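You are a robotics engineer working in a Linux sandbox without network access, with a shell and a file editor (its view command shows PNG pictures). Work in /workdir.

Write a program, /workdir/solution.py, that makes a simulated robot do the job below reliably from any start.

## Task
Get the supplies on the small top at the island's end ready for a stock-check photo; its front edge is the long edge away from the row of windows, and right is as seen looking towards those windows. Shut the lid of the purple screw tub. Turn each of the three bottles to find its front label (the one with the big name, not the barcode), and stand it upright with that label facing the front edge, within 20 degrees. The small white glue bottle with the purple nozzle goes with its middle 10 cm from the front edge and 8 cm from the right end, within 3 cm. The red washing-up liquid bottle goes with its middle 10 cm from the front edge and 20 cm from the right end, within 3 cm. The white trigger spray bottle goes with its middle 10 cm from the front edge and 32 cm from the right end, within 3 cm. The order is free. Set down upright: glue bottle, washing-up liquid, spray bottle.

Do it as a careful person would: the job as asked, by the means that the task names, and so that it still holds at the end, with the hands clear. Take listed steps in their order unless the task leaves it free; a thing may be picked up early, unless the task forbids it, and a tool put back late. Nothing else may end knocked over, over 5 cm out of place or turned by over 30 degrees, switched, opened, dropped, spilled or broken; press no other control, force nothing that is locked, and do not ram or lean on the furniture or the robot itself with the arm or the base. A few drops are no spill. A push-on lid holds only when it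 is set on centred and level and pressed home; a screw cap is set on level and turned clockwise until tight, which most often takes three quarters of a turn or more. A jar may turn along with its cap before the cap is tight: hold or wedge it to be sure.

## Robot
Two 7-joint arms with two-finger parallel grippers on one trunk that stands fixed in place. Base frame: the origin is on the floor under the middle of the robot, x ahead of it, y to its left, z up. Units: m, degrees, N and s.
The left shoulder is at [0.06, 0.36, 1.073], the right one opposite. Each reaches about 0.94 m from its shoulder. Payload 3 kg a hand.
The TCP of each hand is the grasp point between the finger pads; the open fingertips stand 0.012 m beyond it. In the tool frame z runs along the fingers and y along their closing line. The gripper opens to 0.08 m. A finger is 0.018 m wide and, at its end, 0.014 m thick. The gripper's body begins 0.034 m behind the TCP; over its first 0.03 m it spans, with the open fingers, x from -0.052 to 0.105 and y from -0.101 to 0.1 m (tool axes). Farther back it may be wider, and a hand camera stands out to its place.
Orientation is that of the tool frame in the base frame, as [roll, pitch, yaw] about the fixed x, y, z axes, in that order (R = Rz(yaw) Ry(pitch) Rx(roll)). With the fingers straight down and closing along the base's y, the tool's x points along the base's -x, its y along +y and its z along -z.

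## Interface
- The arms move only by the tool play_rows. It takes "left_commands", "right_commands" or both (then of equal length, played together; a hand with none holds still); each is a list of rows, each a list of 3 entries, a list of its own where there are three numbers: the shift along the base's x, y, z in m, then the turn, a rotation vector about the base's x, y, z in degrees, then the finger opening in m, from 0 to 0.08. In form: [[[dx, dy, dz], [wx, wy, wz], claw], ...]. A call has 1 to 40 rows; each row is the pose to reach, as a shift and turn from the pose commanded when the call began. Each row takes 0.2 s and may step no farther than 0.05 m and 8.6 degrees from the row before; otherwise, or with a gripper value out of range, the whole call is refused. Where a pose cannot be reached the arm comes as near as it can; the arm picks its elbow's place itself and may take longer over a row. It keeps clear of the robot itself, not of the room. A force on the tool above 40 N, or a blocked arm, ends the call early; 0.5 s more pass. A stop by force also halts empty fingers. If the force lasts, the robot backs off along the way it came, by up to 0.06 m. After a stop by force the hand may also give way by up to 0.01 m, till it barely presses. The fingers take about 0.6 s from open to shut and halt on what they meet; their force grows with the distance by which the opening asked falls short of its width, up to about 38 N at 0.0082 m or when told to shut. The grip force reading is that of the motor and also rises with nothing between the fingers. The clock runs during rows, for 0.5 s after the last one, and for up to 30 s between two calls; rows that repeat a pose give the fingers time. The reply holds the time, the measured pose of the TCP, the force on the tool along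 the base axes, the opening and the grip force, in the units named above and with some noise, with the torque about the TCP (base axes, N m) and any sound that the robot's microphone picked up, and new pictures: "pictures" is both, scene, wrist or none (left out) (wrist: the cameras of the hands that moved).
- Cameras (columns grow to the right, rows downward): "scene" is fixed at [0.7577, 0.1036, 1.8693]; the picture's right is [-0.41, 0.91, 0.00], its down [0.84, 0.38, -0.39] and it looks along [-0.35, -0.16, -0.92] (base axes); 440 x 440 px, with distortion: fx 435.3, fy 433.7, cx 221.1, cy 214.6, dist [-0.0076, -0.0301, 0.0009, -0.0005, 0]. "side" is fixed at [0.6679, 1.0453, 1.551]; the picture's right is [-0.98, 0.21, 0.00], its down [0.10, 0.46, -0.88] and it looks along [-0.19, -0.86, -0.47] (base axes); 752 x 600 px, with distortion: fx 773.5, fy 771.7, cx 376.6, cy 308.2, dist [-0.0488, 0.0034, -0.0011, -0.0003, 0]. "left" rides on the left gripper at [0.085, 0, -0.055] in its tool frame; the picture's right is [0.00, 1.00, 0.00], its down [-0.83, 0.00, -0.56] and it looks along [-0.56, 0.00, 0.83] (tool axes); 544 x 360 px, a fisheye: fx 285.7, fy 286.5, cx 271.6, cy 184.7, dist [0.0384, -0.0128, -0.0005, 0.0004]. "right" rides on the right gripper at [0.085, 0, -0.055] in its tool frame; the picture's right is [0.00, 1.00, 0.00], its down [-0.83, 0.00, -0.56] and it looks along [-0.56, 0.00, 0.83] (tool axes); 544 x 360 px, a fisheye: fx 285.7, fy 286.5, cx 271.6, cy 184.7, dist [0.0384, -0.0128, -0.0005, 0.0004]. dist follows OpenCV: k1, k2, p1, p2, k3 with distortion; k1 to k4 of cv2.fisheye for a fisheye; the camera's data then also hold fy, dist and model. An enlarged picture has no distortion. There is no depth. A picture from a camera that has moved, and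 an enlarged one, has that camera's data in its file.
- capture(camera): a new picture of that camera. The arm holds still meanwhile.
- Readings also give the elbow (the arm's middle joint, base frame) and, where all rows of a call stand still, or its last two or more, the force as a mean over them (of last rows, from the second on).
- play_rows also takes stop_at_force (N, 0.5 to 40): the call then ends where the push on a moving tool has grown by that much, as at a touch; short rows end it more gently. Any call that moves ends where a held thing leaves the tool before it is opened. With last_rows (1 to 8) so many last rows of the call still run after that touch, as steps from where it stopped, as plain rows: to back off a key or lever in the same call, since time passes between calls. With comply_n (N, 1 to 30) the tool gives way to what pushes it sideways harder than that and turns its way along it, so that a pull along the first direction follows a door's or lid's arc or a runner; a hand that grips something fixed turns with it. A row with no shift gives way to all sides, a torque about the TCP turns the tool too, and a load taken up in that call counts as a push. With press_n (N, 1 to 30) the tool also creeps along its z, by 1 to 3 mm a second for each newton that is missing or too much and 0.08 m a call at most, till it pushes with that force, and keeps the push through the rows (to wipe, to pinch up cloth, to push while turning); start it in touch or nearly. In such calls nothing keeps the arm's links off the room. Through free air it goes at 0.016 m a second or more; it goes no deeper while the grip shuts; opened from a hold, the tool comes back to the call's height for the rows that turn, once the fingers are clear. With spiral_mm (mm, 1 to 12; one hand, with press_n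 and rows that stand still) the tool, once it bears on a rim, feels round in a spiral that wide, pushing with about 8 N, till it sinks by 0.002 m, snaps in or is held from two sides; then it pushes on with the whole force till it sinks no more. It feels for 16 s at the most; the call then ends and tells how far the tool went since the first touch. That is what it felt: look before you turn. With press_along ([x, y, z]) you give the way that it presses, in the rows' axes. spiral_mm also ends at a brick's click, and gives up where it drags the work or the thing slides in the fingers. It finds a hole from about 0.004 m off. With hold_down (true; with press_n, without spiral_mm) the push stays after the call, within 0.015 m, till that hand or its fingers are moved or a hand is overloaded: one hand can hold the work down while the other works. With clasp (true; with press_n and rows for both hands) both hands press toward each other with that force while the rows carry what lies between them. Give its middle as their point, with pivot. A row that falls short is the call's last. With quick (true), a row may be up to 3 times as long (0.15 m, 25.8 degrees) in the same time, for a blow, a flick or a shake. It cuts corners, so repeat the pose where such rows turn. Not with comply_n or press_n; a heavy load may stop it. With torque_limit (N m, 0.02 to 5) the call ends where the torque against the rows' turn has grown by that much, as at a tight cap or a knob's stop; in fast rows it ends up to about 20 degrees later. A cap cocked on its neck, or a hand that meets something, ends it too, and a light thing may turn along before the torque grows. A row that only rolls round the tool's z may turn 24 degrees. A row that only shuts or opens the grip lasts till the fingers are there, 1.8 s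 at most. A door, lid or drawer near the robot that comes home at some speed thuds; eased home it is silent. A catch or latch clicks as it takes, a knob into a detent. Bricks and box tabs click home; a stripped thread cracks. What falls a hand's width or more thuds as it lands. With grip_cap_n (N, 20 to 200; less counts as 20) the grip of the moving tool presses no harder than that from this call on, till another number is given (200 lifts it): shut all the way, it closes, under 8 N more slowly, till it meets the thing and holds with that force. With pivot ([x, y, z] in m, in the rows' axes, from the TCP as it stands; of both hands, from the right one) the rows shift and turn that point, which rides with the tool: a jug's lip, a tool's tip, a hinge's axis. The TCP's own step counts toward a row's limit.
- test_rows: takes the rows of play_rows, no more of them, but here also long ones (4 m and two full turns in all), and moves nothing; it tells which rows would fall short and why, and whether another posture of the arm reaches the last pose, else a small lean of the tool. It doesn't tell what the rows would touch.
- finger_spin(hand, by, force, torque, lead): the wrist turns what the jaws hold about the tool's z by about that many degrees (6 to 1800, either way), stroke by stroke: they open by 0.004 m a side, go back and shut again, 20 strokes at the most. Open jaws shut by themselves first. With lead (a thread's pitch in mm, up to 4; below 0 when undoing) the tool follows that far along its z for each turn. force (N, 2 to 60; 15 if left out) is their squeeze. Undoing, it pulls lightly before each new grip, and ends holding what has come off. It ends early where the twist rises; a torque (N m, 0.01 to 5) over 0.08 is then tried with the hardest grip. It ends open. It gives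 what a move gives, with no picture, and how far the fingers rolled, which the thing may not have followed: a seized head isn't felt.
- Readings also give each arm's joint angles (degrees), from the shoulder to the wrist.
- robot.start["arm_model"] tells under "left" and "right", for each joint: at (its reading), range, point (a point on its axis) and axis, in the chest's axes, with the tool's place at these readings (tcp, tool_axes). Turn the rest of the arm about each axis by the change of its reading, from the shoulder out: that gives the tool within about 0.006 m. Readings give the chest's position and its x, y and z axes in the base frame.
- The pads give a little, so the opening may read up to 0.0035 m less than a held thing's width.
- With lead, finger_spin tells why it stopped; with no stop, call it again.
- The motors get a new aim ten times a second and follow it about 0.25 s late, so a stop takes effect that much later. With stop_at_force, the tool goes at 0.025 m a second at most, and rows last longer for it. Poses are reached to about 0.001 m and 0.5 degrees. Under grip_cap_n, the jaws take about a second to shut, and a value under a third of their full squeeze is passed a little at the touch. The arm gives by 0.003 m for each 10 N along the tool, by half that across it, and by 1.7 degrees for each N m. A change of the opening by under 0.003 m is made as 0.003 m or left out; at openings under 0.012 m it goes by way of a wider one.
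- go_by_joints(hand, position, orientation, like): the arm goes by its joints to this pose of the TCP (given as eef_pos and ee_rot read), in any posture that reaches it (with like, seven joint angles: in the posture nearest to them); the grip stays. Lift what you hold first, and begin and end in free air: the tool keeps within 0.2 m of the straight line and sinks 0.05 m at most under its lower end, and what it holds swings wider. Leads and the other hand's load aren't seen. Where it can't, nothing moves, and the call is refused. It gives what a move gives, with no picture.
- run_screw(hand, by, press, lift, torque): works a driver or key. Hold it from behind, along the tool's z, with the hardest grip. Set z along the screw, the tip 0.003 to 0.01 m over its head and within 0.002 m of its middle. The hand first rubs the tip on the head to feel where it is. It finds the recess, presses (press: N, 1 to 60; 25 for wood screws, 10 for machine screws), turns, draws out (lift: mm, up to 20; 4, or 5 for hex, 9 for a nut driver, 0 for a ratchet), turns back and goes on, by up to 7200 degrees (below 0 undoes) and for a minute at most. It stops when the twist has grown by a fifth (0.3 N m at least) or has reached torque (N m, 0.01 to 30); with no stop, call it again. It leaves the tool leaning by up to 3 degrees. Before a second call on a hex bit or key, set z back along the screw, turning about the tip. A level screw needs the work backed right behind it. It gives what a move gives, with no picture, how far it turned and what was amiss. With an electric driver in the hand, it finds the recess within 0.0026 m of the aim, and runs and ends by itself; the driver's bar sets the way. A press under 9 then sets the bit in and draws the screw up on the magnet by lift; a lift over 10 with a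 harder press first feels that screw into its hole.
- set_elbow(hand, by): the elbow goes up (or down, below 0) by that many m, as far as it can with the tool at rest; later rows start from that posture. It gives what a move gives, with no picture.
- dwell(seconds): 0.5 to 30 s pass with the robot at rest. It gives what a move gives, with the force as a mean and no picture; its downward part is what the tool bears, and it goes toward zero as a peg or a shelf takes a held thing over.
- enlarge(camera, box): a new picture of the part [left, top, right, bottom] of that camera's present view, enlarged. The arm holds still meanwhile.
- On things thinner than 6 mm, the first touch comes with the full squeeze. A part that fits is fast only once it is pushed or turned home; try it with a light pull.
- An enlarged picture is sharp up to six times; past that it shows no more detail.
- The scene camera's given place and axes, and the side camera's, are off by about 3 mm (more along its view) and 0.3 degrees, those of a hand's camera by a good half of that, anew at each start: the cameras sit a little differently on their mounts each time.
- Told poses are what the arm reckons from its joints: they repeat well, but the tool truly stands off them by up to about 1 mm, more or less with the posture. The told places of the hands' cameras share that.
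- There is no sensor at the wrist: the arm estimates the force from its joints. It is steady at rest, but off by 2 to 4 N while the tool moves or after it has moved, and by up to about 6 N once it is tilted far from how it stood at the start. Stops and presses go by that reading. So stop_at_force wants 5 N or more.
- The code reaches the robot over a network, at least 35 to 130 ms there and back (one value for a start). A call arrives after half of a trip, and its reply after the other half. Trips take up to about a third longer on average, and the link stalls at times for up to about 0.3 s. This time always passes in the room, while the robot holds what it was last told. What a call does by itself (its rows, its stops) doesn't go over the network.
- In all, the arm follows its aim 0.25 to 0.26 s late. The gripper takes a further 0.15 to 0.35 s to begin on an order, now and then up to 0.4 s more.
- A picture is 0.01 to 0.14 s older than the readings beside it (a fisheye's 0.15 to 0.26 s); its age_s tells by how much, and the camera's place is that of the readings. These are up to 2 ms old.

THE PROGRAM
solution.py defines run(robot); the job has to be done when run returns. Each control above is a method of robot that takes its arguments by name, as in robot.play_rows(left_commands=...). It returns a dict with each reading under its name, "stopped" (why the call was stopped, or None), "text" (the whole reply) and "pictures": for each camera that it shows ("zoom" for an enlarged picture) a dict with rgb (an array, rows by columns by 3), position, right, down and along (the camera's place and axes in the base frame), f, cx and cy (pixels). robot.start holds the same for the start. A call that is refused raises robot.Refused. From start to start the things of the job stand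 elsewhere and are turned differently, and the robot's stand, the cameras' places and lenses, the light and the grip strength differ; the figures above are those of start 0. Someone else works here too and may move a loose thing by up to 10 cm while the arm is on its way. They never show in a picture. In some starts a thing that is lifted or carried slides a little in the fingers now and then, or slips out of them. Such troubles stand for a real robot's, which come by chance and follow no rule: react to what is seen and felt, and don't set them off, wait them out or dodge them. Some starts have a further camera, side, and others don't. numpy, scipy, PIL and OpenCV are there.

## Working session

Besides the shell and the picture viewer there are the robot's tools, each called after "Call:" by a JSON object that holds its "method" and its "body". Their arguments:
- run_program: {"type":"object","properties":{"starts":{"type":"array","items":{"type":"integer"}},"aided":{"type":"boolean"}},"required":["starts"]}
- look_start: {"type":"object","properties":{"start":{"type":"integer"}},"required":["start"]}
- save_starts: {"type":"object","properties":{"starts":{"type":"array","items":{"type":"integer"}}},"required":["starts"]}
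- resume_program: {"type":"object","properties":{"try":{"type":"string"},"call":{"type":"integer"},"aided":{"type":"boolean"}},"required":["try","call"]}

Start 0 reads:
time_s: 0.0
left_eef_pos: [0.561, 0.2131, 1.2655]
left_ee_rot: [-180.0, 0.0, 180.0]
left_contact_force: [0.0, 0.0, 0.0]
left_torque: [0.0, 0.0, 0.0]
left_opening: 0.08
left_finger_force: 0.0
left_joint angles: [9.0, -6.0, 6.8, 96.9, 0.7, 89.2, 15.8]
left_elbow: [0.1063, 0.3429, 1.3959]
right_eef_pos: [0.6217, -0.1993, 1.2522]
right_ee_rot: [179.9, 0.0, 180.0]
right_contact_force: [0.0, 0.0, 0.0]
right_torque: [0.0, 0.0, 0.0]
right_opening: 0.08
right_finger_force: 0.0
right_joint angles: [10.6, 5.3, 5.7, 85.2, -0.5, 89.5, 16.3]
right_elbow: [0.168, -0.3311, 1.38]
chest position: [-0.0001, -0.0, 1.0731]
chest axes: [[1.0, 0.0002, 0.0], [-0.0002, 1.0, 0.0], [0.0, 0.0, 1.0]]
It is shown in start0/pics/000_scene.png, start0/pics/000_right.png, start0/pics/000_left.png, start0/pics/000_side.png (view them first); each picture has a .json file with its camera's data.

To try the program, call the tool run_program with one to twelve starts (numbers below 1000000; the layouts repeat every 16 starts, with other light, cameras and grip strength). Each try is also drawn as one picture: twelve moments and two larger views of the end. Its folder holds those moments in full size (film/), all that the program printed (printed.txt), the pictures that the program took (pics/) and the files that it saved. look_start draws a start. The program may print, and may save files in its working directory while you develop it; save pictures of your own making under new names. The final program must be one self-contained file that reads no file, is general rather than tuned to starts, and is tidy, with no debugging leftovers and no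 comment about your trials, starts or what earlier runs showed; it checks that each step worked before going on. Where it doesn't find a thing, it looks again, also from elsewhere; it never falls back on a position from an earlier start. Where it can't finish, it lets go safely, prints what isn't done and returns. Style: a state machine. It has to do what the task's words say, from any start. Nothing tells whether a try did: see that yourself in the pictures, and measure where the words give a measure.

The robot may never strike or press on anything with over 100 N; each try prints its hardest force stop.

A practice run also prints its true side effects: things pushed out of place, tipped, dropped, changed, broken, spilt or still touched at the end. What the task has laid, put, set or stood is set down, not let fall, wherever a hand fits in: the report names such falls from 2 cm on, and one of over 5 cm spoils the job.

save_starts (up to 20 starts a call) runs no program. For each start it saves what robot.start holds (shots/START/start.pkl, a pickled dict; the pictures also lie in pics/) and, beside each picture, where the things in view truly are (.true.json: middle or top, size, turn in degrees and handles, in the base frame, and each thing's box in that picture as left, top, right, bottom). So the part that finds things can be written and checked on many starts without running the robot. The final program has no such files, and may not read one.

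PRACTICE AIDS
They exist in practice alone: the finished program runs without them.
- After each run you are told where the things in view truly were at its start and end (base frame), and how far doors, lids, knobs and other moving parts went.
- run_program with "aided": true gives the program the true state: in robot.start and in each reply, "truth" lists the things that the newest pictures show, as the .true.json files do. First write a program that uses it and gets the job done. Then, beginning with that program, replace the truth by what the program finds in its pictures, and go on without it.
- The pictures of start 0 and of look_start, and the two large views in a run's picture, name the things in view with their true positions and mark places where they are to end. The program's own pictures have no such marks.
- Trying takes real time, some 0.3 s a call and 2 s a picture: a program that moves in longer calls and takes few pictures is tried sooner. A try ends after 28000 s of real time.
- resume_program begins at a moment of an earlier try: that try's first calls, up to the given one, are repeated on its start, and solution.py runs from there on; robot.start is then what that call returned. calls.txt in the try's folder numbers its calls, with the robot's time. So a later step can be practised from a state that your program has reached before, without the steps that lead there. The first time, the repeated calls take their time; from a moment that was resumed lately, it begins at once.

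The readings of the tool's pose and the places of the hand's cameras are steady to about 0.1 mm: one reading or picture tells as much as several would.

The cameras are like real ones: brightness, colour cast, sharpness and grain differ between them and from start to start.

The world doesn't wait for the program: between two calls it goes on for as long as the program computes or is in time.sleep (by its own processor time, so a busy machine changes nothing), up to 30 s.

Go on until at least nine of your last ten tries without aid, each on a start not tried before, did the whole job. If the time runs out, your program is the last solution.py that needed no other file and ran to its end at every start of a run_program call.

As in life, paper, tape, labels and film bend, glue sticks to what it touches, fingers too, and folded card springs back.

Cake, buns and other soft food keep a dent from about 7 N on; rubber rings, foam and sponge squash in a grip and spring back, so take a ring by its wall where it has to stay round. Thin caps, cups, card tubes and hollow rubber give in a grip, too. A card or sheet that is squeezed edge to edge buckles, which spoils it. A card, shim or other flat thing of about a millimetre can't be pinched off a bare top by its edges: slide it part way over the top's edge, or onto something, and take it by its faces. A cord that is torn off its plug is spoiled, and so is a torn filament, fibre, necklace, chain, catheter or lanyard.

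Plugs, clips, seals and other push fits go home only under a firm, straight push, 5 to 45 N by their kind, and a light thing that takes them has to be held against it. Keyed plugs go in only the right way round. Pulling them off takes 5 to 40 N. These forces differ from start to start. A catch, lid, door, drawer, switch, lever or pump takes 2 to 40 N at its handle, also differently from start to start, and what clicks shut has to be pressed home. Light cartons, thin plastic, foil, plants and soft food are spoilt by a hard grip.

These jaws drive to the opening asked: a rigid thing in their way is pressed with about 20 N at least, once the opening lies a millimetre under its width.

```bash
cd /workdir; ls -laR . | head -50; cat start0/pics/*.json; nproc; free -g; python3 -c "import cv2, numpy, scipy, PIL; print(cv2.__version__, numpy.__version__, scipy.__version__, PIL.__version__)"; python3 --version
```

```text
.:
total 16
drwxr-xr-x  4 agent agent 4096 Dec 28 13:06 .
drwxr-xr-x 22 root  root  4096 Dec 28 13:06 ..
drwxr-xr-x  2 agent agent 4096 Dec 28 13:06 pics
drwxr-xr-x  3 agent agent 4096 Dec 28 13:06 start0

./pics:
total 8
drwxr-xr-x 2 agent agent 4096 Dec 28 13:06 .
drwxr-xr-x 4 agent agent 4096 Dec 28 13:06 ..

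./start0:
total 12
drwxr-xr-x 3 agent agent 4096 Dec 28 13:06 .
drwxr-xr-x 4 agent agent 4096 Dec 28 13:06 ..
drwxr-xr-x 2 agent agent 4096 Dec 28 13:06 pics

./start0/pics:
total 1432
drwxr-xr-x 2 agent agent   4096 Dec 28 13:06 .
drwxr-xr-x 3 agent agent   4096 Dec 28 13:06 ..
-rw-r--r-- 1 agent agent    273 Jan  1  1970 000_left.json
-rw-r--r-- 1 agent agent 241825 Jan  1  1970 000_left.png
-rw-r--r-- 1 agent agent    270 Jan  1  1970 000_right.json
-rw-r--r-- 1 agent agent 249322 Jan  1  1970 000_right.png
-rw-r--r-- 1 agent agent    276 Jan  1  1970 000_scene.json
-rw-r--r-- 1 agent agent 256297 Jan  1  1970 000_scene.png
-rw-r--r-- 1 agent agent    276 Jan  1  1970 000_side.json
-rw-r--r-- 1 agent agent 684663 Jan  1  1970 000_side.png
{"position": [0.4762, 0.2129, 1.3202], "right": [-0.0008, 1.0, -0.0003], "down": [0.8263, 0.0008, 0.5632], "along": [0.5632, 0.0003, -0.8263], "f": 285.7, "cx": 271.6, "cy": 184.7, "fy": 286.5, "dist": [0.0384, -0.0128, -0.0005, 0.0004], "model": "fisheye", "age_s": 0.204}{"position": [0.5361, -0.1987, 1.3081], "right": [-0.0017, 1.0, 0.0007], "down": [0.826, 0.001, 0.5637], "along": [0.5637, 0.0015, -0.826], "f": 285.7, "cx": 271.6, "cy": 184.7, "fy": 286.5, "dist": [0.0384, -0.0128, -0.0005, 0.0004], "model": "fisheye", "age_s": 0.195}{"position": [0.7577, 0.1036, 1.8693], "right": [-0.4075, 0.9132, 0.0], "down": [0.842, 0.3757, -0.3871], "along": [-0.3535, -0.1578, -0.922], "f": 435.3, "cx": 221.1, "cy": 214.6, "fy": 433.7, "dist": [-0.0076, -0.0301, 0.0009, -0.0005, 0], "model": "radial", "age_s": 0.121}{"position": [0.6679, 1.0453, 1.551], "right": [-0.9778, 0.2096, 0.0], "down": [0.0981, 0.4577, -0.8837], "along": [-0.1852, -0.864, -0.4681], "f": 773.5, "cx": 376.6, "cy": 308.2, "fy": 771.7, "dist": [-0.0488, 0.0034, -0.0011, -0.0003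, 0], "model": "radial", "age_s": 0.083}2
               total        used        free      shared  buff/cache   available
Mem:               3           0           3           0           0           3
Swap:              0           0           0
4.12.0 2.3.5 1.16.1 12.3.0
Python 3.13.15
```

View /workdir/start0/pics/000_scene.png

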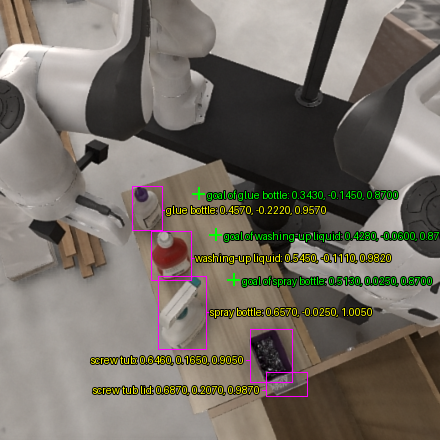

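View /workdir/start0/pics/000_side.png

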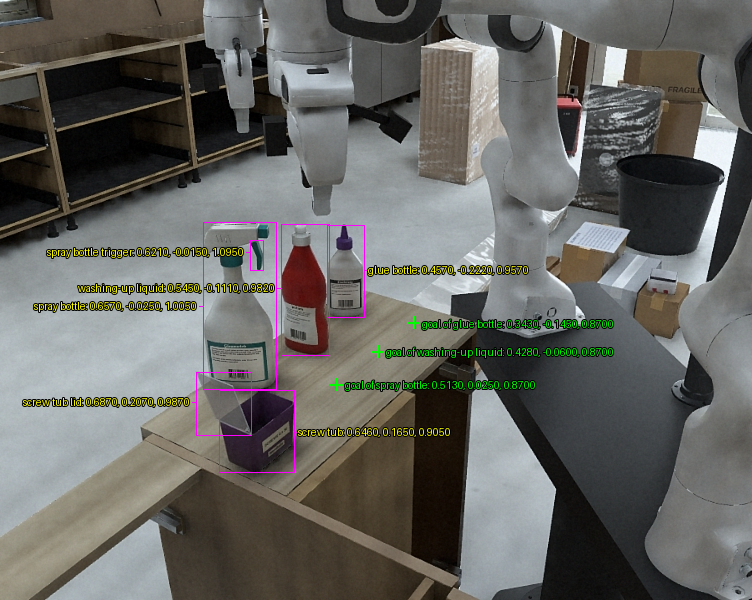

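View /workdir/start0/pics/000_left.png

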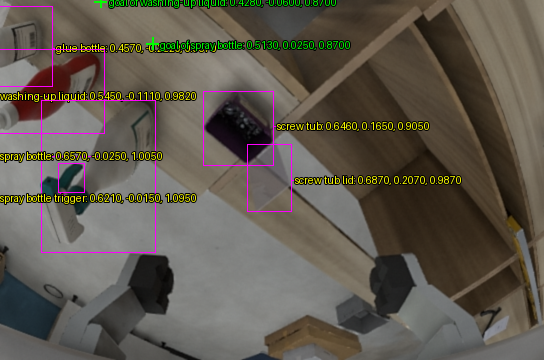

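View /workdir/start0/pics/000_right.png

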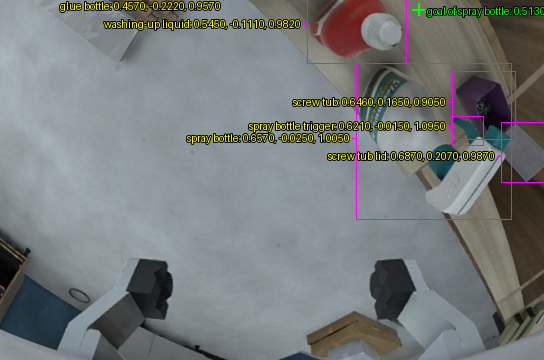

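Call:
{"method": "save_starts", "body": {"starts": [0,1,2,3,4,5,6,7,8,9,10,11,12,13,14,15]}}

```text
shots/0: start.pkl, pics/000_scene.true.json, pics/000_right.true.json, pics/000_left.true.json, pics/000_side.true.json
shots/1: start.pkl, pics/000_scene.true.json, pics/000_right.true.json, pics/000_left.true.json, pics/000_side.true.json
shots/2: start.pkl, pics/000_scene.true.json, pics/000_right.true.json, pics/000_left.true.json, pics/000_side.true.json
shots/3: start.pkl, pics/000_scene.true.json, pics/000_right.true.json, pics/000_left.true.json, pics/000_side.true.json
shots/4: start.pkl, pics/000_scene.true.json, pics/000_right.true.json, pics/000_left.true.json, pics/000_side.true.json
shots/5: start.pkl, pics/000_scene.true.json, pics/000_right.true.json, pics/000_left.true.json, pics/000_side.true.json
shots/6: start.pkl, pics/000_scene.true.json, pics/000_right.true.json, pics/000_left.true.json, pics/000_side.true.json
shots/7: start.pkl, pics/000_scene.true.json, pics/000_right.true.json, pics/000_left.true.json, pics/000_side.true.json
shots/8: start.pkl, pics/000_scene.true.json, pics/000_right.true.json, pics/000_left.true.json, pics/000_side.true.json
shots/9: start.pkl, pics/000_scene.true.json, pics/000_right.true.json, pics/000_left.true.json, pics/000_side.true.json
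shots/10: start.pkl, pics/000_scene.true.json, pics/000_right.true.json, pics/000_left.true.json, pics/000_side.true.json
shots/11: start.pkl, pics/000_scene.true.json, pics/000_right.true.json, pics/000_left.true.json, pics/000_side.true.json
shots/12: start.pkl, pics/000_scene.true.json, pics/000_right.true.json, pics/000_left.true.json, pics/000_side.true.json
shots/13: start.pkl, pics/000_scene.true.json, pics/000_right.true.json, pics/000_left.true.json, pics/000_side.true.json
shots/14: start.pkl, pics/000_scene.true.json, pics/000_right.true.json, pics/000_left.true.json, pics/000_side.true.json
shots/15: start.pkl, pics/000_scene.true.json, pics/000_right.true.json, pics/000_left.true.json, pics/000_side.true.json
```

```bash
cd /workdir; ls -R shots | head -60
```

```text
shots:
0
1
10
11
12
13
14
15
2
3
4
5
6
7
8
9

shots/0:
pics
start.pkl

shots/0/pics:
000_left.json
000_left.png
000_left.true.json
000_right.json
000_right.png
000_right.true.json
000_scene.json
000_scene.png
000_scene.true.json
000_side.json
000_side.png
000_side.true.json

shots/1:
pics
start.pkl

shots/1/pics:
000_left.json
000_left.png
000_left.true.json
000_right.json
000_right.png
000_right.true.json
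000_scene.json
000_scene.png
000_scene.true.json
000_side.json
000_side.png
000_side.true.json

shots/10:
pics
start.pkl

shots/10/pics:
000_left.json
```

```bash
cd /workdir; cat shots/0/pics/000_side.true.json; echo; python3 -c "
import pickle
d=pickle.load(open('shots/0/start.pkl','rb'))
for k,v in d.items():
    if k=='pictures':
        for c,p in v.items(): print(c,{a:(b if a!='rgb' else b.shape) for a,b in p.items()})
    else: print(k,':',v)
"
```

```text
{"time_s": 0.0, "things": [{"name": "screw tub lid", "centre": [0.687, 0.207, 0.987], "handles": [[0.695, 0.215, 1.03]], "moves": "turns", "axis": [-0.71, 0.71, 0.0], "pivot": [0.679, 0.198, 0.942], "now": 105.0, "shut_open": [0.0, 115.0], "box": [196, 372, 251, 435]}, {"name": "glue bottle", "centre": [0.457, -0.222, 0.957], "size": [0.066, 0.042, 0.175], "yaw": -11.0, "tilt": 0, "foot_top_z": [0.87, 1.045], "box": [327, 225, 364, 317]}, {"name": "island return top", "top": [0.519, -0.032, 0.87], "size": [0.52, 0.24], "yaw": -135.0}, {"name": "washing-up liquid", "centre": [0.545, -0.111, 0.982], "size": [0.078, 0.05, 0.225], "yaw": -39.0, "tilt": 0, "foot_top_z": [0.87, 1.095], "box": [281, 224, 329, 355]}, {"name": "spray bottle", "centre": [0.657, -0.025, 1.005], "size": [0.111, 0.058, 0.27], "yaw": -15.0, "tilt": 0, "foot_top_z": [0.87, 1.14], "box": [203, 222, 276, 389]}, {"name": "spray bottle trigger", "centre": [0.621, -0.015, 1.095], "handles": [[0.615, -0.013, 1.09]], "moves": "turns", "axis": [-0.26, -0.97, 0.0], "pivot": [0.625, -0.016, 1.118], "now": -0.0, "shut_open": [0.0, 20.0], "box": [250, 240, 263, 270]}, {"name": "screw tub", "centre": [0.646, 0.165, 0.905], "size": [0.092, 0.062, 0.07], "yaw": -135.0, "tilt": 0, "foot_top_z": [0.87, 0.94], "box": [219, 390, 294, 472]}]}
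stopped : None
text : time_s: 0.0
left_eef_pos: [0.561, 0.2131, 1.2655]
left_ee_rot: [-180.0, 0.0, 180.0]
left_contact_force: [0.0, 0.0, 0.0]
left_torque: [0.0, 0.0, 0.0]
left_opening: 0.08
left_finger_force: 0.0
left_joint angles: [9.0, -6.0, 6.8, 96.9, 0.7, 89.2, 15.8]
left_elbow: [0.1063, 0.3429, 1.3959]
right_eef_pos: [0.6217, -0.1993, 1.2522]
right_ee_rot: [179.9, 0.0, 180.0]
right_contact_force: [0.0, 0.0, 0.0]
right_torque: [0.0, 0.0, 0.0]
right_opening: 0.08
right_finger_force: 0.0
right_joint angles: [10.6, 5.3, 5.7, 85.2, -0.5, 89.5, 16.3]
right_elbow: [0.168, -0.3311, 1.38]
chest position: [-0.0001, -0.0, 1.0731]
chest axes: [[1.0, 0.0002, 0.0], [-0.0002, 1.0, 0.0], [0.0, 0.0, 1.0]]
time_s : 0.0
left_eef_pos : [0.561, 0.2131, 1.2655]
left_ee_rot : [-180.0, 0.0, 180.0]
left_contact_force : [0.0, 0.0, 0.0]
left_torque : [0.0, 0.0, 0.0]
left_opening : 0.08
left_finger_force : 0.0
left_joint angles : [9.0, -6.0, 6.8, 96.9, 0.7, 89.2, 15.8]
left_elbow : [0.1063, 0.3429, 1.3959]
right_eef_pos : [0.6217, -0.1993, 1.2522]
right_ee_rot : [179.9, 0.0, 180.0]
right_contact_force : [0.0, 0.0, 0.0]
right_torque : [0.0, 0.0, 0.0]
right_opening : 0.08
right_finger_force : 0.0
right_joint angles : [10.6, 5.3, 5.7, 85.2, -0.5, 89.5, 16.3]
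right_elbow : [0.168, -0.3311, 1.38]
chest position : [-0.0001, -0.0, 1.0731]
chest axes : [[1.0, 0.0002, 0.0], [-0.0002, 1.0, 0.0], [0.0, 0.0, 1.0]]
scene {'position': array([0.7577, 0.1036, 1.8693]), 'right': array([-0.4075,  0.9132,  0.    ]), 'down': array([ 0.842 ,  0.3757, -0.3871]), 'along': array([-0.3535, -0.1578, -0.922 ]), 'f': 435.3, 'cx': 221.1, 'cy': 214.6, 'fy': 433.7, 'dist': array([-0.0076, -0.0301,  0.0009, -0.0005,  0.    ]), 'model': 'radial', 'age_s': 0.121, 'rgb': (440, 440, 3)}
right {'position': array([ 0.5361, -0.1987,  1.3081]), 'right': array([-1.7e-03,  1.0e+00,  7.0e-04]), 'down': array([0.826 , 0.001 , 0.5637]), 'along': array([ 0.5637,  0.0015, -0.826 ]), 'f': 285.7, 'cx': 271.6, 'cy': 184.7, 'fy': 286.5, 'dist': array([ 0.0384, -0.0128, -0.0005,  0.0004]), 'model': 'fisheye', 'age_s': 0.195, 'rgb': (360, 544, 3)}
left {'position': array([0.4762, 0.2129, 1.3202]), 'right': array([-8.e-04,  1.e+00, -3.e-04]), 'down': array([8.263e-01, 8.000e-04, 5.632e-01]), 'along': array([ 5.632e-01,  3.000e-04, -8.263e-01]), 'f': 285.7, 'cx': 271.6, 'cy': 184.7, 'fy': 286.5, 'dist': array([ 0.0384, -0.0128, -0.0005,  0.0004]), 'model': 'fisheye', 'age_s': 0.204, 'rgb': (360, 544, 3)}
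side {'position': array([0.6679, 1.0453, 1.551 ]), 'right': array([-0.9778,  0.2096,  0.    ]), 'down': array([ 0.0981,  0.4577, -0.8837]), 'along': array([-0.1852, -0.864 , -0.4681]), 'f': 773.5, 'cx': 376.6, 'cy': 308.2, 'fy': 771.7, 'dist': array([-0.0488,  0.0034, -0.0011, -0.0003,  0.    ]), 'model': 'radial', 'age_s': 0.083, 'rgb': (600, 752, 3)}
arm_model : {'left': {'at': [9.03, -6.05, 6.84, 96.87, 0.7, 89.18, 15.8], 'range': [[-164.0, 164.0], [-99.0, 99.0], [-164.0, 164.0], [6.0, 174.0], [-164.0, 164.0], [-33.0, 179.0], [-209.0, 119.0]], 'point': [[0.06, 0.36, 0.0], [0.06, 0.36, 0.0], [0.0271, 0.3652, 0.3142], [0.106, 0.3427, 0.3229], [0.4764, 0.2367, 0.3996], [0.4764, 0.2367, 0.3996], [0.5609, 0.2128, 0.2925]], 'axis': [[0.0, 0.0, -1.0], [0.157, 0.9876, 0.0], [0.1041, -0.0165, -0.9944], [0.2728, 0.962, 0.0125], [-0.962, 0.2726, 0.0151], [0.2726, 0.9621, 0.0003], [0.0007, -0.0005, 1.0]], 'slides': [False, False, False, False, False, False, False], 'tcp': [0.5609, 0.2129, 0.1925], 'tool_axes': [[-1.0, 0.0003, 0.0007], [0.0003, 1.0, 0.0005], [-0.0007, 0.0005, -1.0]]}, 'right': {'at': [10.61, 5.34, 5.69, 85.2, -0.45, 89.46, 16.25], 'range': [[-164.0, 164.0], [-99.0, 99.0], [-164.0, 164.0], [6.0, 174.0], [-164.0, 164.0], [-33.0, 179.0], [-209.0, 119.0]], 'point': [[0.06, -0.36, 0.0], [0.06, -0.36, 0.0], [0.0889, -0.3546, 0.3146], [0.1677, -0.3315, 0.307], [0.5372, -0.2244, 0.3861], [0.5372, -0.2244, 0.3861], [0.6217, -0.1995, 0.2791]], 'axis': [[0.0, 0.0, 1.0], [-0.1842, 0.9829, 0.0], [0.0915, 0.0171, 0.9957], [-0.2803, 0.9599, 0.0092], [0.9598, 0.2804, -0.0089], [-0.2804, 0.9599, 0.0013], [0.0001, 0.0014, -1.0]], 'slides': [False, False, False, False, False, False, False], 'tcp': [0.6217, -0.1994, 0.1791], 'tool_axes': [[-1.0, -0.0005, -0.0001], [-0.0005, 1.0, 0.0014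], [0.0001, 0.0014, -1.0]]}}
```

```bash
cd /workdir; mkdir -p dev view; cat > dev/montage.py <<'E'
import sys, numpy as np
from PIL import Image, ImageDraw
def montage(files, out, cols, scale=1.0, labels=None):
    ims=[Image.open(f).convert('RGB') if isinstance(f,str) else Image.fromarray(f) for f in files]
    w=int(max(i.width for i in ims)*scale); h=int(max(i.height for i in ims)*scale)
    rows=(len(ims)+cols-1)//cols
    M=Image.new('RGB',(w*cols,h*rows))
    for k,i in enumerate(ims):
        j=i.resize((int(i.width*scale),int(i.height*scale)),Image.LANCZOS)
        d=ImageDraw.Draw(j); d.text((3,3),labels[k] if labels else (files[k][-30:] if isinstance(files[k],str) else str(k)),fill=(255,255,0))
        M.paste(j,((k%cols)*w,(k//cols)*h))
    M.save(out)
if __name__=='__main__':
    montage(sys.argv[4:],sys.argv[1],int(sys.argv[2]),float(sys.argv[3]))
E
python3 dev/montage.py view/scene_all.png 4 1.0 $(for i in $(seq 0 15); do echo shots/$i/pics/000_scene.png; done)
python3 dev/montage.py view/side_all.png 4 0.62 $(for i in $(seq 0 15); do echo shots/$i/pics/000_side.png; done)
```

```text
(no output)
```

View /workdir/view/scene_all.png

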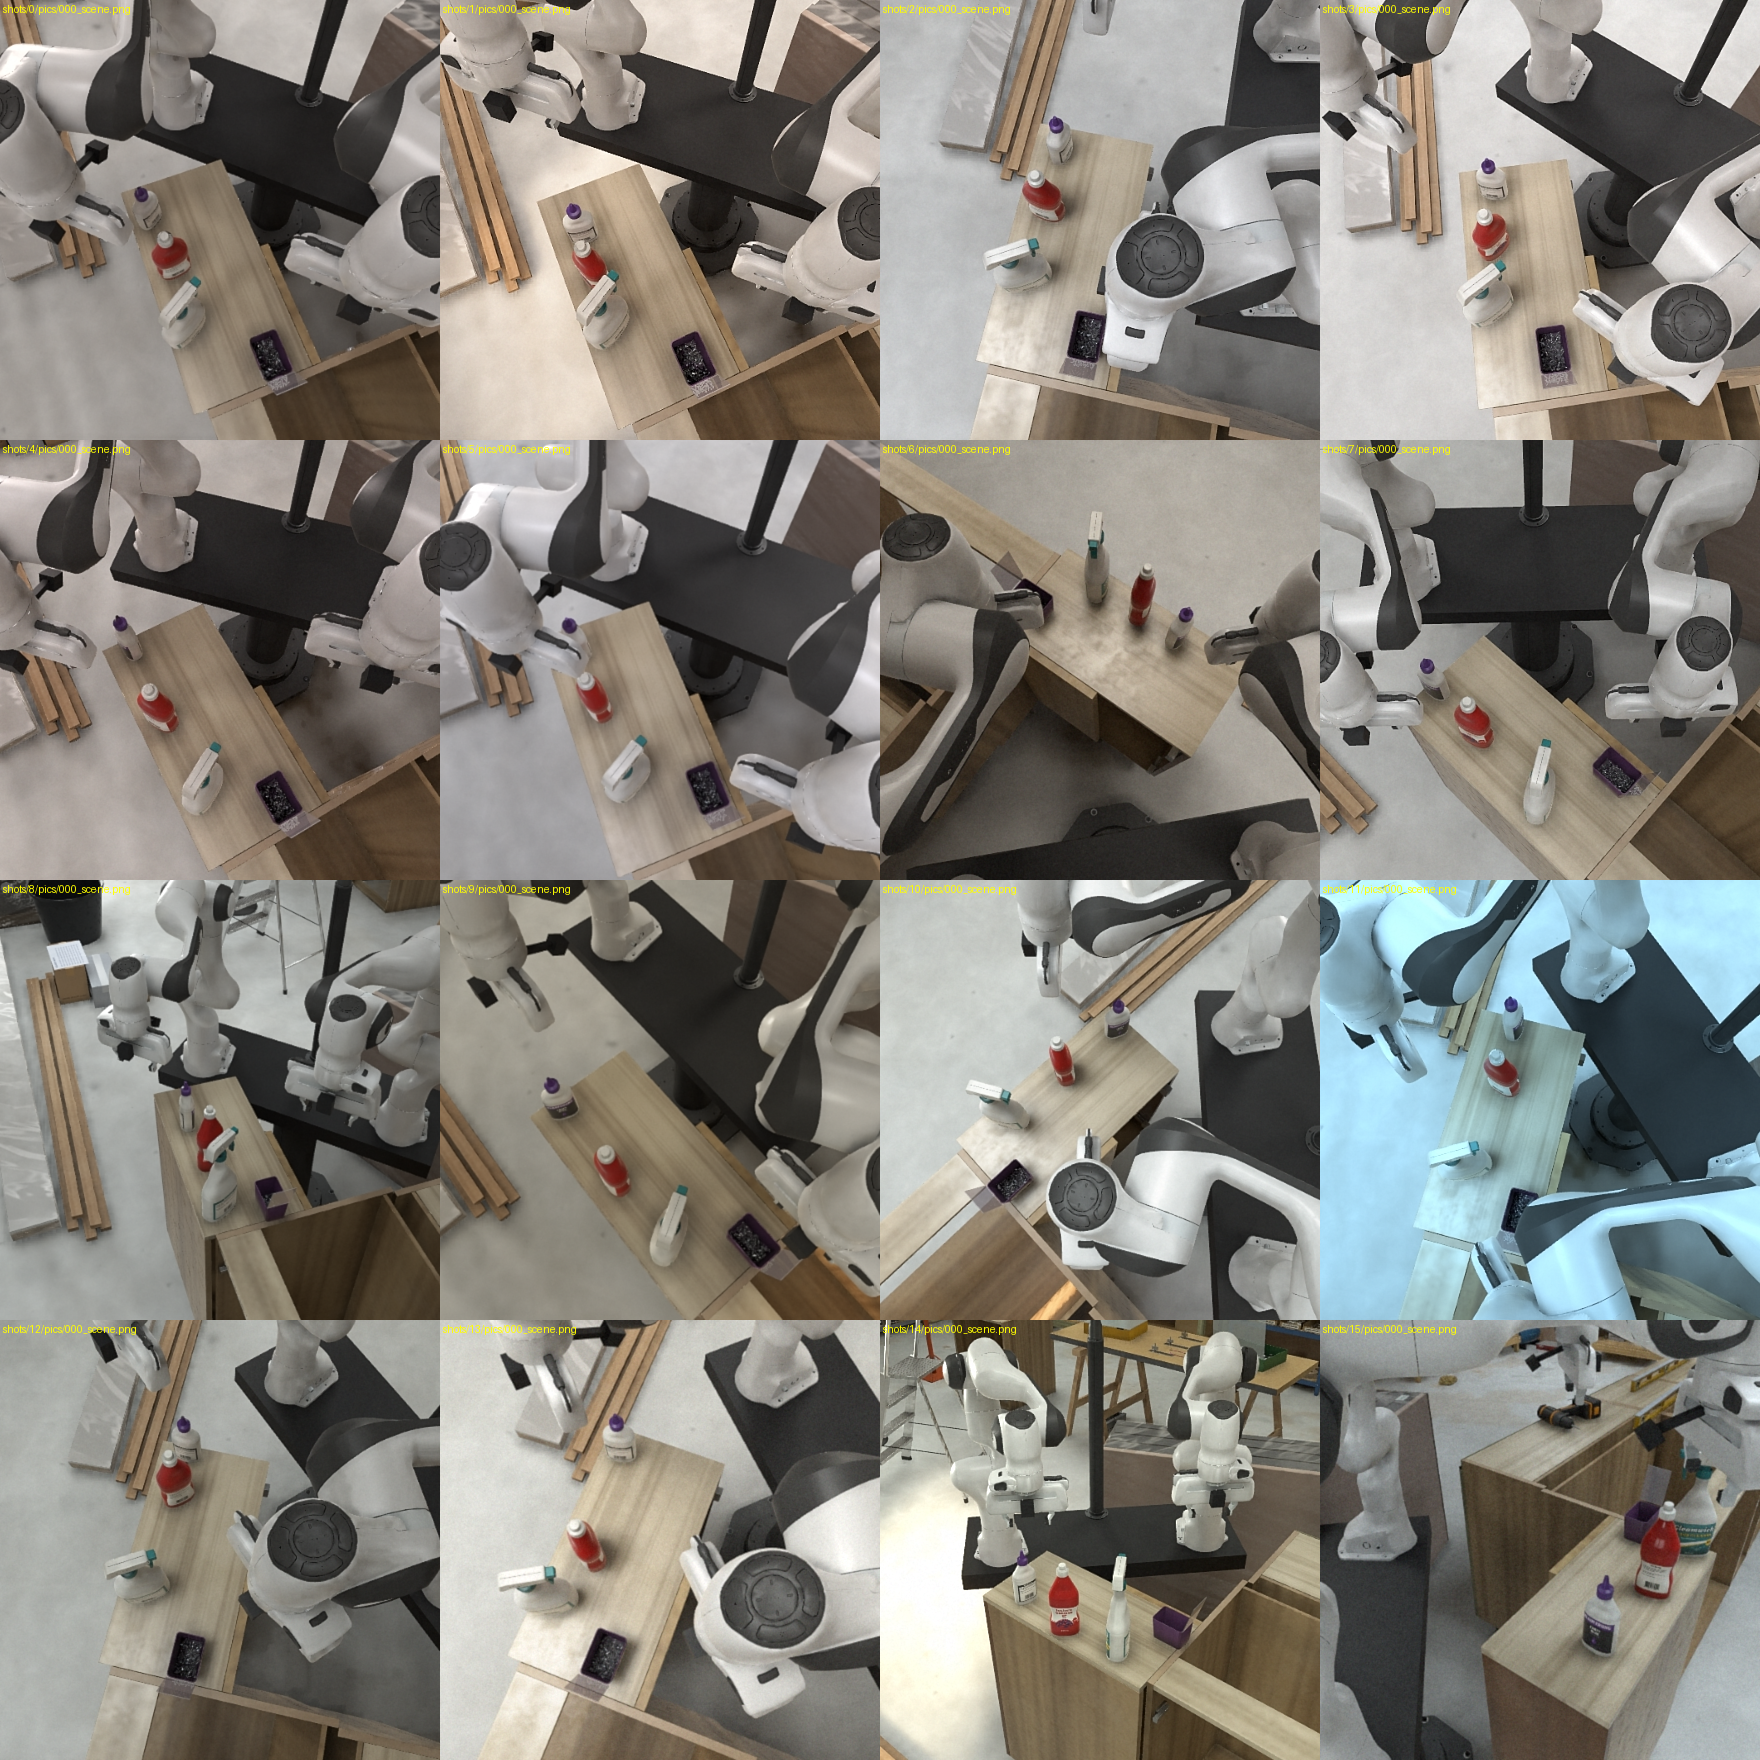

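View /workdir/view/side_all.png

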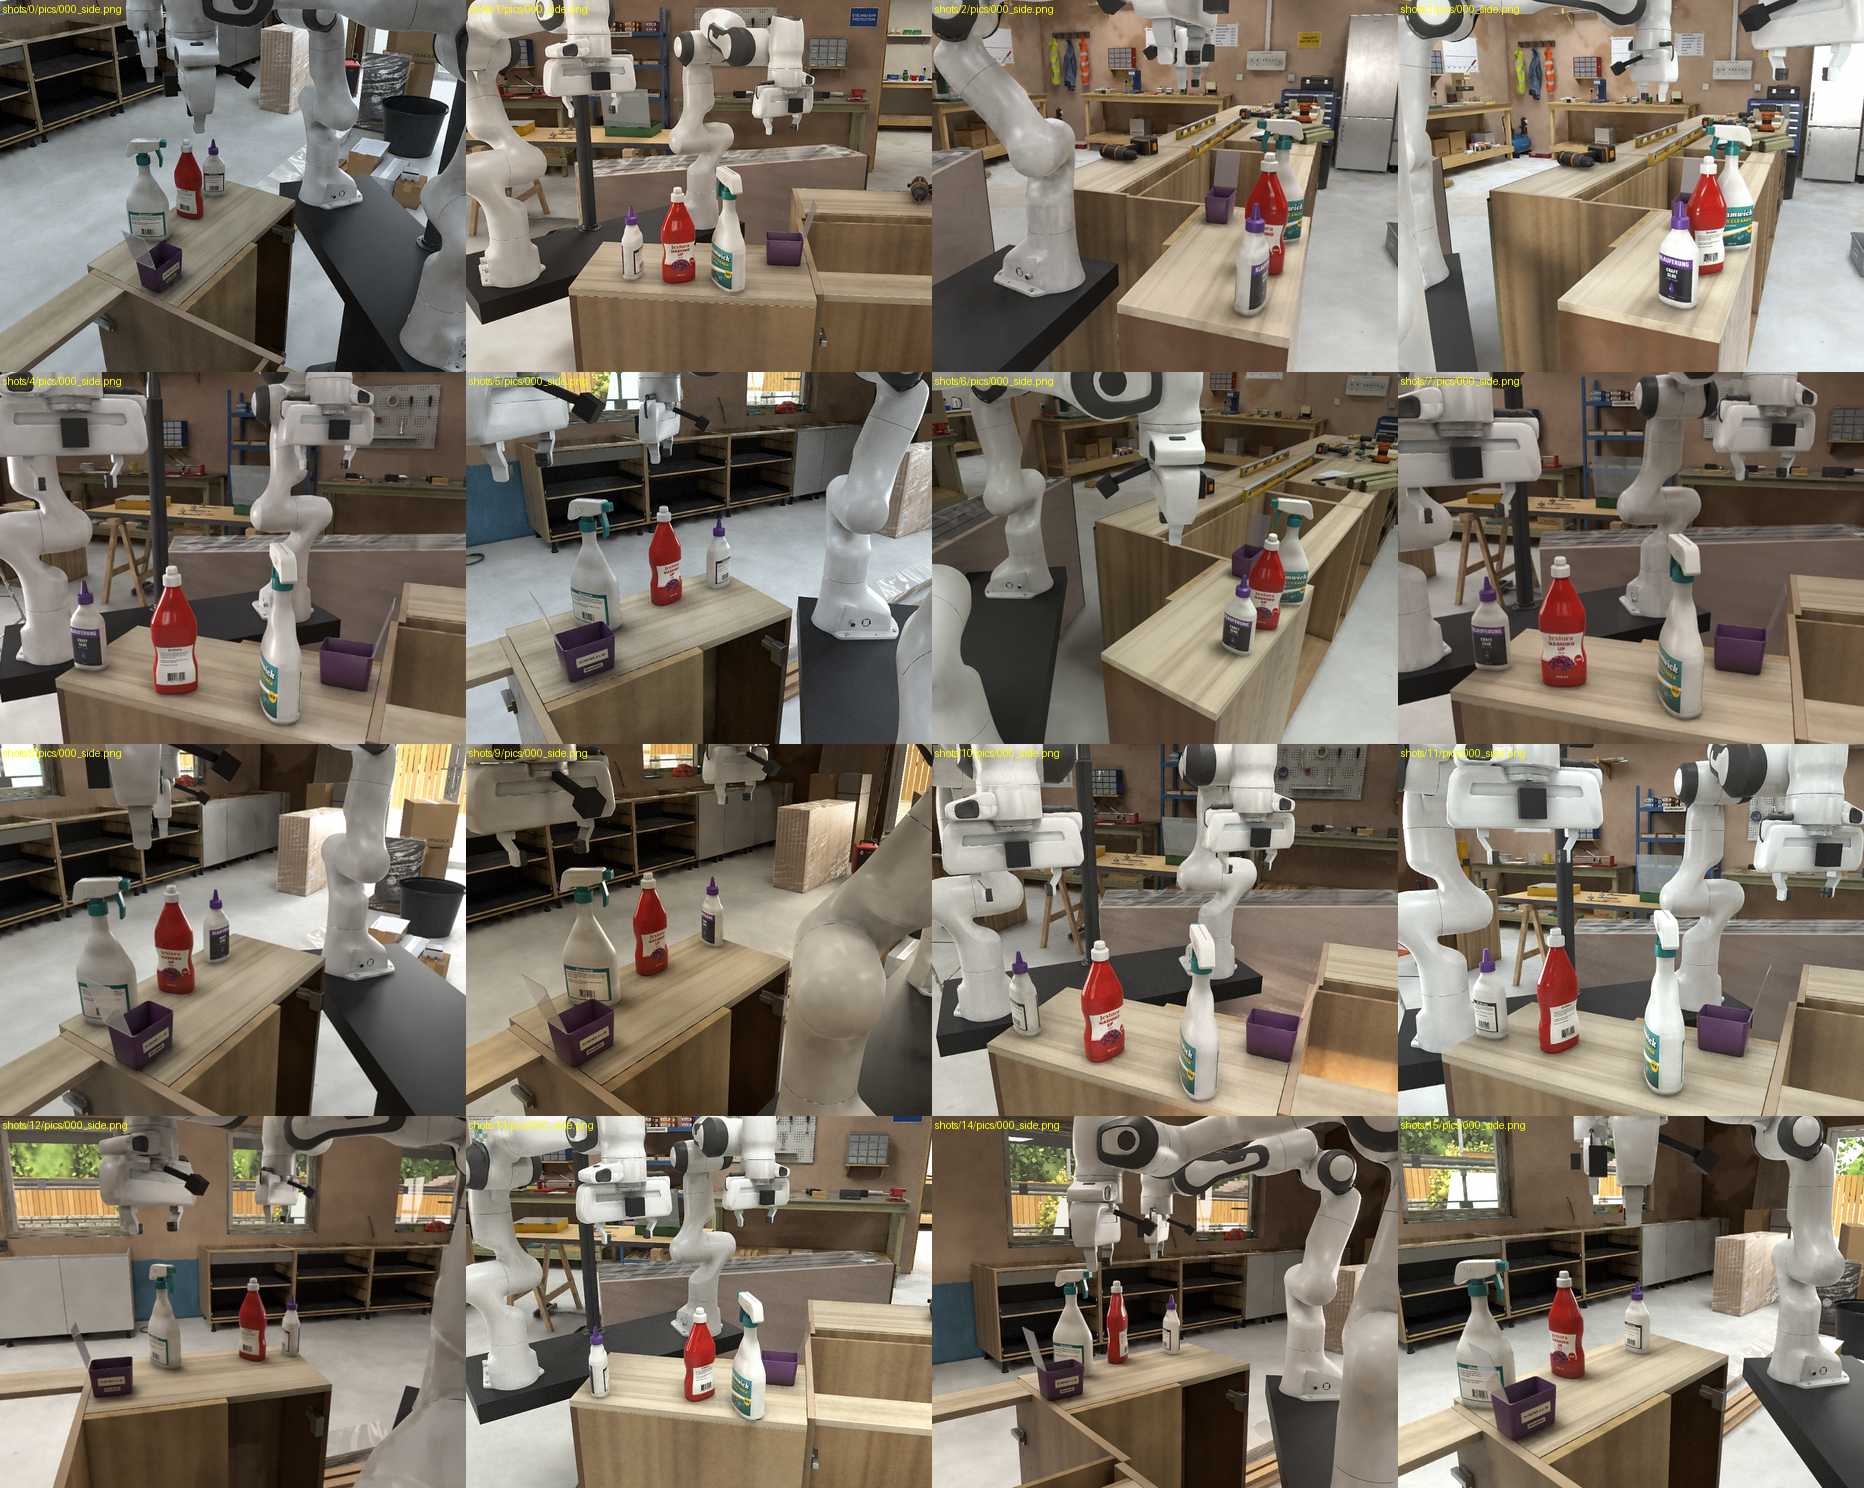

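```bash
cd /workdir; cat > dev/tab.py <<'E'
import json,glob,sys,pickle,numpy as np
def things(s):
    T={}
    for f in glob.glob(f'shots/{s}/pics/*.true.json'):
        for t in json.load(open(f))['things']: T[t['name']]=t
    return T
if __name__=='__main__':
  for s in sorted(int(x.split('/')[1]) for x in glob.glob('shots/*')):
    T=things(s); top=T.get('island return top')
    d=pickle.load(open(f'shots/{s}/start.pkl','rb'))
    a=np.radians(top['yaw']); u=np.array([np.cos(a),np.sin(a)]); v=np.array([-u[1],u[0]]); c=np.array(top['top'][:2])
    o=f"{s:3d} top {top['top']} {top['size']} {top['yaw']} cams {''.join(k[0:2] for k in d['pictures'])} sh{d['chest position'][2]:.3f}|"
    for n in ['glue bottle','washing-up liquid','spray bottle','screw tub']:
        t=T.get(n)
        if t is None: o+=' none |'; continue
        p=np.array(t['centre'][:2])-c
        o+=f" {p@u:6.3f} {p@v:6.3f} {(t['yaw']-top['yaw']+180)%360-180:5.0f} |"
    l=T.get('screw tub lid'); o+=f" lid {l['now'] if l else None}"
    print(o, set(T)-{'glue bottle','washing-up liquid','spray bottle','screw tub','screw tub lid','island return top','spray bottle trigger'})
    print('      sizes',[T[n]['size'] for n in ['glue bottle','washing-up liquid','spray bottle','screw tub'] if n in T], d['left_eef_pos'],d['right_eef_pos'], d['left_ee_rot'])
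E
python3 dev/tab.py
```

```text
  0 top [0.519, -0.032, 0.87] [0.52, 0.24] -135.0 cams scrilesi sh1.073|  0.178  0.091   124 |  0.037  0.074    96 | -0.103  0.093   120 | -0.229 -0.049     0 | lid 105.0 set()
      sizes [[0.066, 0.042, 0.175], [0.078, 0.05, 0.225], [0.111, 0.058, 0.27], [0.092, 0.062, 0.07]] [0.561, 0.2131, 1.2655] [0.6217, -0.1993, 1.2522] [-180.0, 0.0, 180.0]
  1 top [0.554, -0.068, 0.87] [0.52, 0.24] -135.0 cams scrilesi sh1.073|  0.141  0.062    81 |  0.030  0.070  -160 | -0.083  0.079   120 | -0.219 -0.049     0 | lid 105.0 set()
      sizes [[0.066, 0.042, 0.175], [0.078, 0.05, 0.225], [0.111, 0.058, 0.27], [0.092, 0.062, 0.07]] [0.5611, 0.2247, 1.1884] [0.4534, -0.2669, 1.2647] [-180.0, 0.0, -180.0]
  2 top [0.49, 0.394, 0.87] [0.52, 0.24] -90.0 cams scrilesi sh1.073|  0.209  0.071   168 |  0.066  0.069    81 | -0.089  0.074   120 | -0.186 -0.077     0 | lid 105.0 set()
      sizes [[0.066, 0.042, 0.175], [0.078, 0.05, 0.225], [0.111, 0.058, 0.27], [0.092, 0.062, 0.07]] [0.3487, 0.5133, 1.2098] [0.4799, 0.0702, 1.2563] [179.9, 0.1, 179.9]
  3 top [0.59, -0.033, 0.87] [0.52, 0.24] -135.0 cams scrilesi sh1.073|  0.206  0.056    74 |  0.066  0.070   -51 | -0.075  0.088   120 | -0.187 -0.030     0 | lid 105.0 set()
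      sizes [[0.066, 0.042, 0.175], [0.078, 0.05, 0.225], [0.111, 0.058, 0.27], [0.092, 0.062, 0.07]] [0.6472, 0.2152, 1.1912] [0.6185, -0.3173, 1.2438] [180.0, 0.1, -180.0]
  4 top [0.554, -0.068, 0.87] [0.52, 0.24] -135.0 cams scrilesi sh1.073|  0.243  0.074  -175 |  0.050  0.084    31 | -0.135  0.071   120 | -0.224 -0.050     0 | lid 105.0 set()
      sizes [[0.066, 0.042, 0.175], [0.078, 0.05, 0.225], [0.111, 0.058, 0.27], [0.092, 0.062, 0.07]] [0.4985, 0.1796, 1.2512] [0.6106, -0.3028, 1.2433] [180.0, 0.0, -180.0]
  5 top [0.484, -0.068, 0.87] [0.52, 0.24] -135.0 cams scrilesi sh1.073|  0.212  0.061  -164 |  0.064  0.063    10 | -0.109  0.049   120 | -0.186 -0.087     0 | lid 105.0 set()
      sizes [[0.066, 0.042, 0.175], [0.078, 0.05, 0.225], [0.111, 0.058, 0.27], [0.092, 0.062, 0.07]] [0.556, 0.221, 1.2486] [0.5014, -0.2222, 1.1956] [-180.0, 0.1, -180.0]
  6 top [0.59, -0.103, 0.87] [0.52, 0.24] -135.0 cams scrilesi sh1.073|  0.093  0.087    87 | -0.020  0.093   108 | -0.148  0.092   120 | -0.238 -0.050     0 | lid 105.0 set()
      sizes [[0.066, 0.042, 0.175], [0.078, 0.05, 0.225], [0.111, 0.058, 0.27], [0.092, 0.062, 0.07]] [0.5247, 0.1561, 1.2079] [0.4286, -0.2865, 1.1775] [-180.0, 0.0, -180.0]
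  7 top [0.59, -0.032, 0.87] [0.52, 0.24] -135.0 cams scrilesi sh1.073|  0.250  0.042  -172 |  0.101  0.054  -165 | -0.100  0.061   120 | -0.185 -0.085     0 | lid 105.0 set()
      sizes [[0.066, 0.042, 0.175], [0.078, 0.05, 0.225], [0.111, 0.058, 0.27], [0.092, 0.062, 0.07]] [0.6403, 0.2034, 1.2248] [0.6324, -0.2966, 1.1948] [180.0, 0.0, -180.0]
  8 top [0.484, -0.068, 0.87] [0.52, 0.24] -135.0 cams scrilesi sh1.073|  0.110  0.074    -9 | -0.054  0.054   -68 | -0.206  0.075   120 | -0.245 -0.050     0 | lid 105.0 set()
      sizes [[0.066, 0.042, 0.175], [0.078, 0.05, 0.225], [0.111, 0.058, 0.27], [0.092, 0.062, 0.07]] [0.5927, 0.2423, 1.2465] [0.5671, -0.2742, 1.1729] [180.0, 0.0, -180.0]
  9 top [0.44, 0.294, 0.87] [0.52, 0.24] -90.0 cams scrilesi sh1.073|  0.234  0.069  -111 |  0.031  0.077    -4 | -0.134  0.068   120 | -0.245 -0.050     0 | lid 105.0 set()
      sizes [[0.066, 0.042, 0.175], [0.078, 0.05, 0.225], [0.111, 0.058, 0.27], [0.092, 0.062, 0.07]] [0.3798, 0.561, 1.211] [0.4859, 0.0091, 1.2286] [-180.0, 0.0, 179.9]
 10 top [0.554, -0.068, 0.87] [0.52, 0.24] -135.0 cams scrilesi sh1.073|  0.233  0.069   -22 |  0.045  0.076  -117 | -0.140  0.083   120 | -0.241 -0.050     0 | lid 105.0 set()
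      sizes [[0.066, 0.042, 0.175], [0.078, 0.05, 0.225], [0.111, 0.058, 0.27], [0.092, 0.062, 0.07]] [0.4956, 0.1852, 1.1887] [0.5731, -0.2744, 1.1946] [180.0, -0.1, 180.0]
 11 top [0.484, -0.068, 0.87] [0.52, 0.24] -135.0 cams scrilesi sh1.073|  0.240  0.042    -2 |  0.093  0.027    72 | -0.118  0.050   120 | -0.186 -0.090     0 | lid 105.0 set()
      sizes [[0.066, 0.042, 0.175], [0.078, 0.05, 0.225], [0.111, 0.058, 0.27], [0.092, 0.062, 0.07]] [0.6064, 0.2385, 1.1632] [0.57, -0.211, 1.2289] [180.0, 0.0, -180.0]
 12 top [0.59, -0.033, 0.87] [0.52, 0.24] -135.0 cams scrilesi sh1.073|  0.249  0.066    88 |  0.135  0.063   130 | -0.101  0.076   120 | -0.227 -0.050     0 | lid 105.0 set()
      sizes [[0.066, 0.042, 0.175], [0.078, 0.05, 0.225], [0.111, 0.058, 0.27], [0.092, 0.062, 0.07]] [0.5496, 0.1751, 1.2433] [0.522, -0.2735, 1.2478] [-179.9, 0.0, 179.8]
 13 top [0.59, -0.032, 0.87] [0.52, 0.24] -135.0 cams scrilesi sh1.073|  0.214  0.091   106 | -0.027  0.061    47 | -0.144  0.095   120 | -0.209 -0.050     0 | lid 105.0 set()
      sizes [[0.066, 0.042, 0.175], [0.078, 0.05, 0.225], [0.111, 0.058, 0.27], [0.092, 0.062, 0.07]] [0.5252, 0.2079, 1.2524] [0.5922, -0.1968, 1.2673] [-180.0, 0.0, -180.0]
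 14 top [0.519, -0.103, 0.87] [0.52, 0.24] -135.0 cams scrilesi sh1.073|  0.162  0.076    75 | -0.007  0.100  -140 | -0.158  0.064   120 | -0.247 -0.050     0 | lid 105.0 set()
      sizes [[0.066, 0.042, 0.175], [0.078, 0.05, 0.225], [0.111, 0.058, 0.27], [0.092, 0.062, 0.07]] [0.5316, 0.2148, 1.1804] [0.496, -0.2437, 1.165] [-180.0, -0.1, -180.0]
 15 top [0.59, -0.103, 0.87] [0.52, 0.24] -135.0 cams scrilesi sh1.073|  0.146  0.047    87 | -0.057  0.066   -78 | -0.239  0.072   120 | -0.243 -0.050     0 | lid 105.0 set()
      sizes [[0.066, 0.042, 0.175], [0.078, 0.05, 0.225], [0.111, 0.058, 0.27], [0.092, 0.062, 0.07]] [0.5557, 0.1847, 1.2223] [0.6201, -0.3053, 1.2557] [180.0, 0.0, 179.9]
```

Call:
{"method": "save_starts", "body": {"starts": [16,17,18,19,20,21,22,23,24,25,26,27,28,29,30,31]}}

```text
shots/16: start.pkl, pics/000_scene.true.json, pics/000_right.true.json, pics/000_left.true.json, pics/000_side.true.json
shots/17: start.pkl, pics/000_scene.true.json, pics/000_right.true.json, pics/000_left.true.json, pics/000_side.true.json
shots/18: start.pkl, pics/000_scene.true.json, pics/000_right.true.json, pics/000_left.true.json, pics/000_side.true.json
shots/19: start.pkl, pics/000_scene.true.json, pics/000_right.true.json, pics/000_left.true.json, pics/000_side.true.json
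shots/20: start.pkl, pics/000_scene.true.json, pics/000_right.true.json, pics/000_left.true.json, pics/000_side.true.json
shots/21: start.pkl, pics/000_scene.true.json, pics/000_right.true.json, pics/000_left.true.json, pics/000_side.true.json
shots/22: start.pkl, pics/000_scene.true.json, pics/000_right.true.json, pics/000_left.true.json, pics/000_side.true.json
shots/23: start.pkl, pics/000_scene.true.json, pics/000_right.true.json, pics/000_left.true.json, pics/000_side.true.json
shots/24: start.pkl, pics/000_scene.true.json, pics/000_right.true.json, pics/000_left.true.json, pics/000_side.true.json
shots/25: start.pkl, pics/000_scene.true.json, pics/000_right.true.json, pics/000_left.true.json, pics/000_side.true.json
shots/26: start.pkl, pics/000_scene.true.json, pics/000_right.true.json, pics/000_left.true.json, pics/000_side.true.json
shots/27: start.pkl, pics/000_scene.true.json, pics/000_right.true.json, pics/000_left.true.json, pics/000_side.true.json
shots/28: start.pkl, pics/000_scene.true.json, pics/000_right.true.json, pics/000_left.true.json, pics/000_side.true.json
shots/29: start.pkl, pics/000_scene.true.json, pics/000_right.true.json, pics/000_left.true.json, pics/000_side.true.json
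shots/30: start.pkl, pics/000_scene.true.json, pics/000_right.true.json, pics/000_left.true.json, pics/000_side.true.json
shots/31: start.pkl, pics/000_scene.true.json, pics/000_right.true.json, pics/000_left.true.json, pics/000_side.true.json
```

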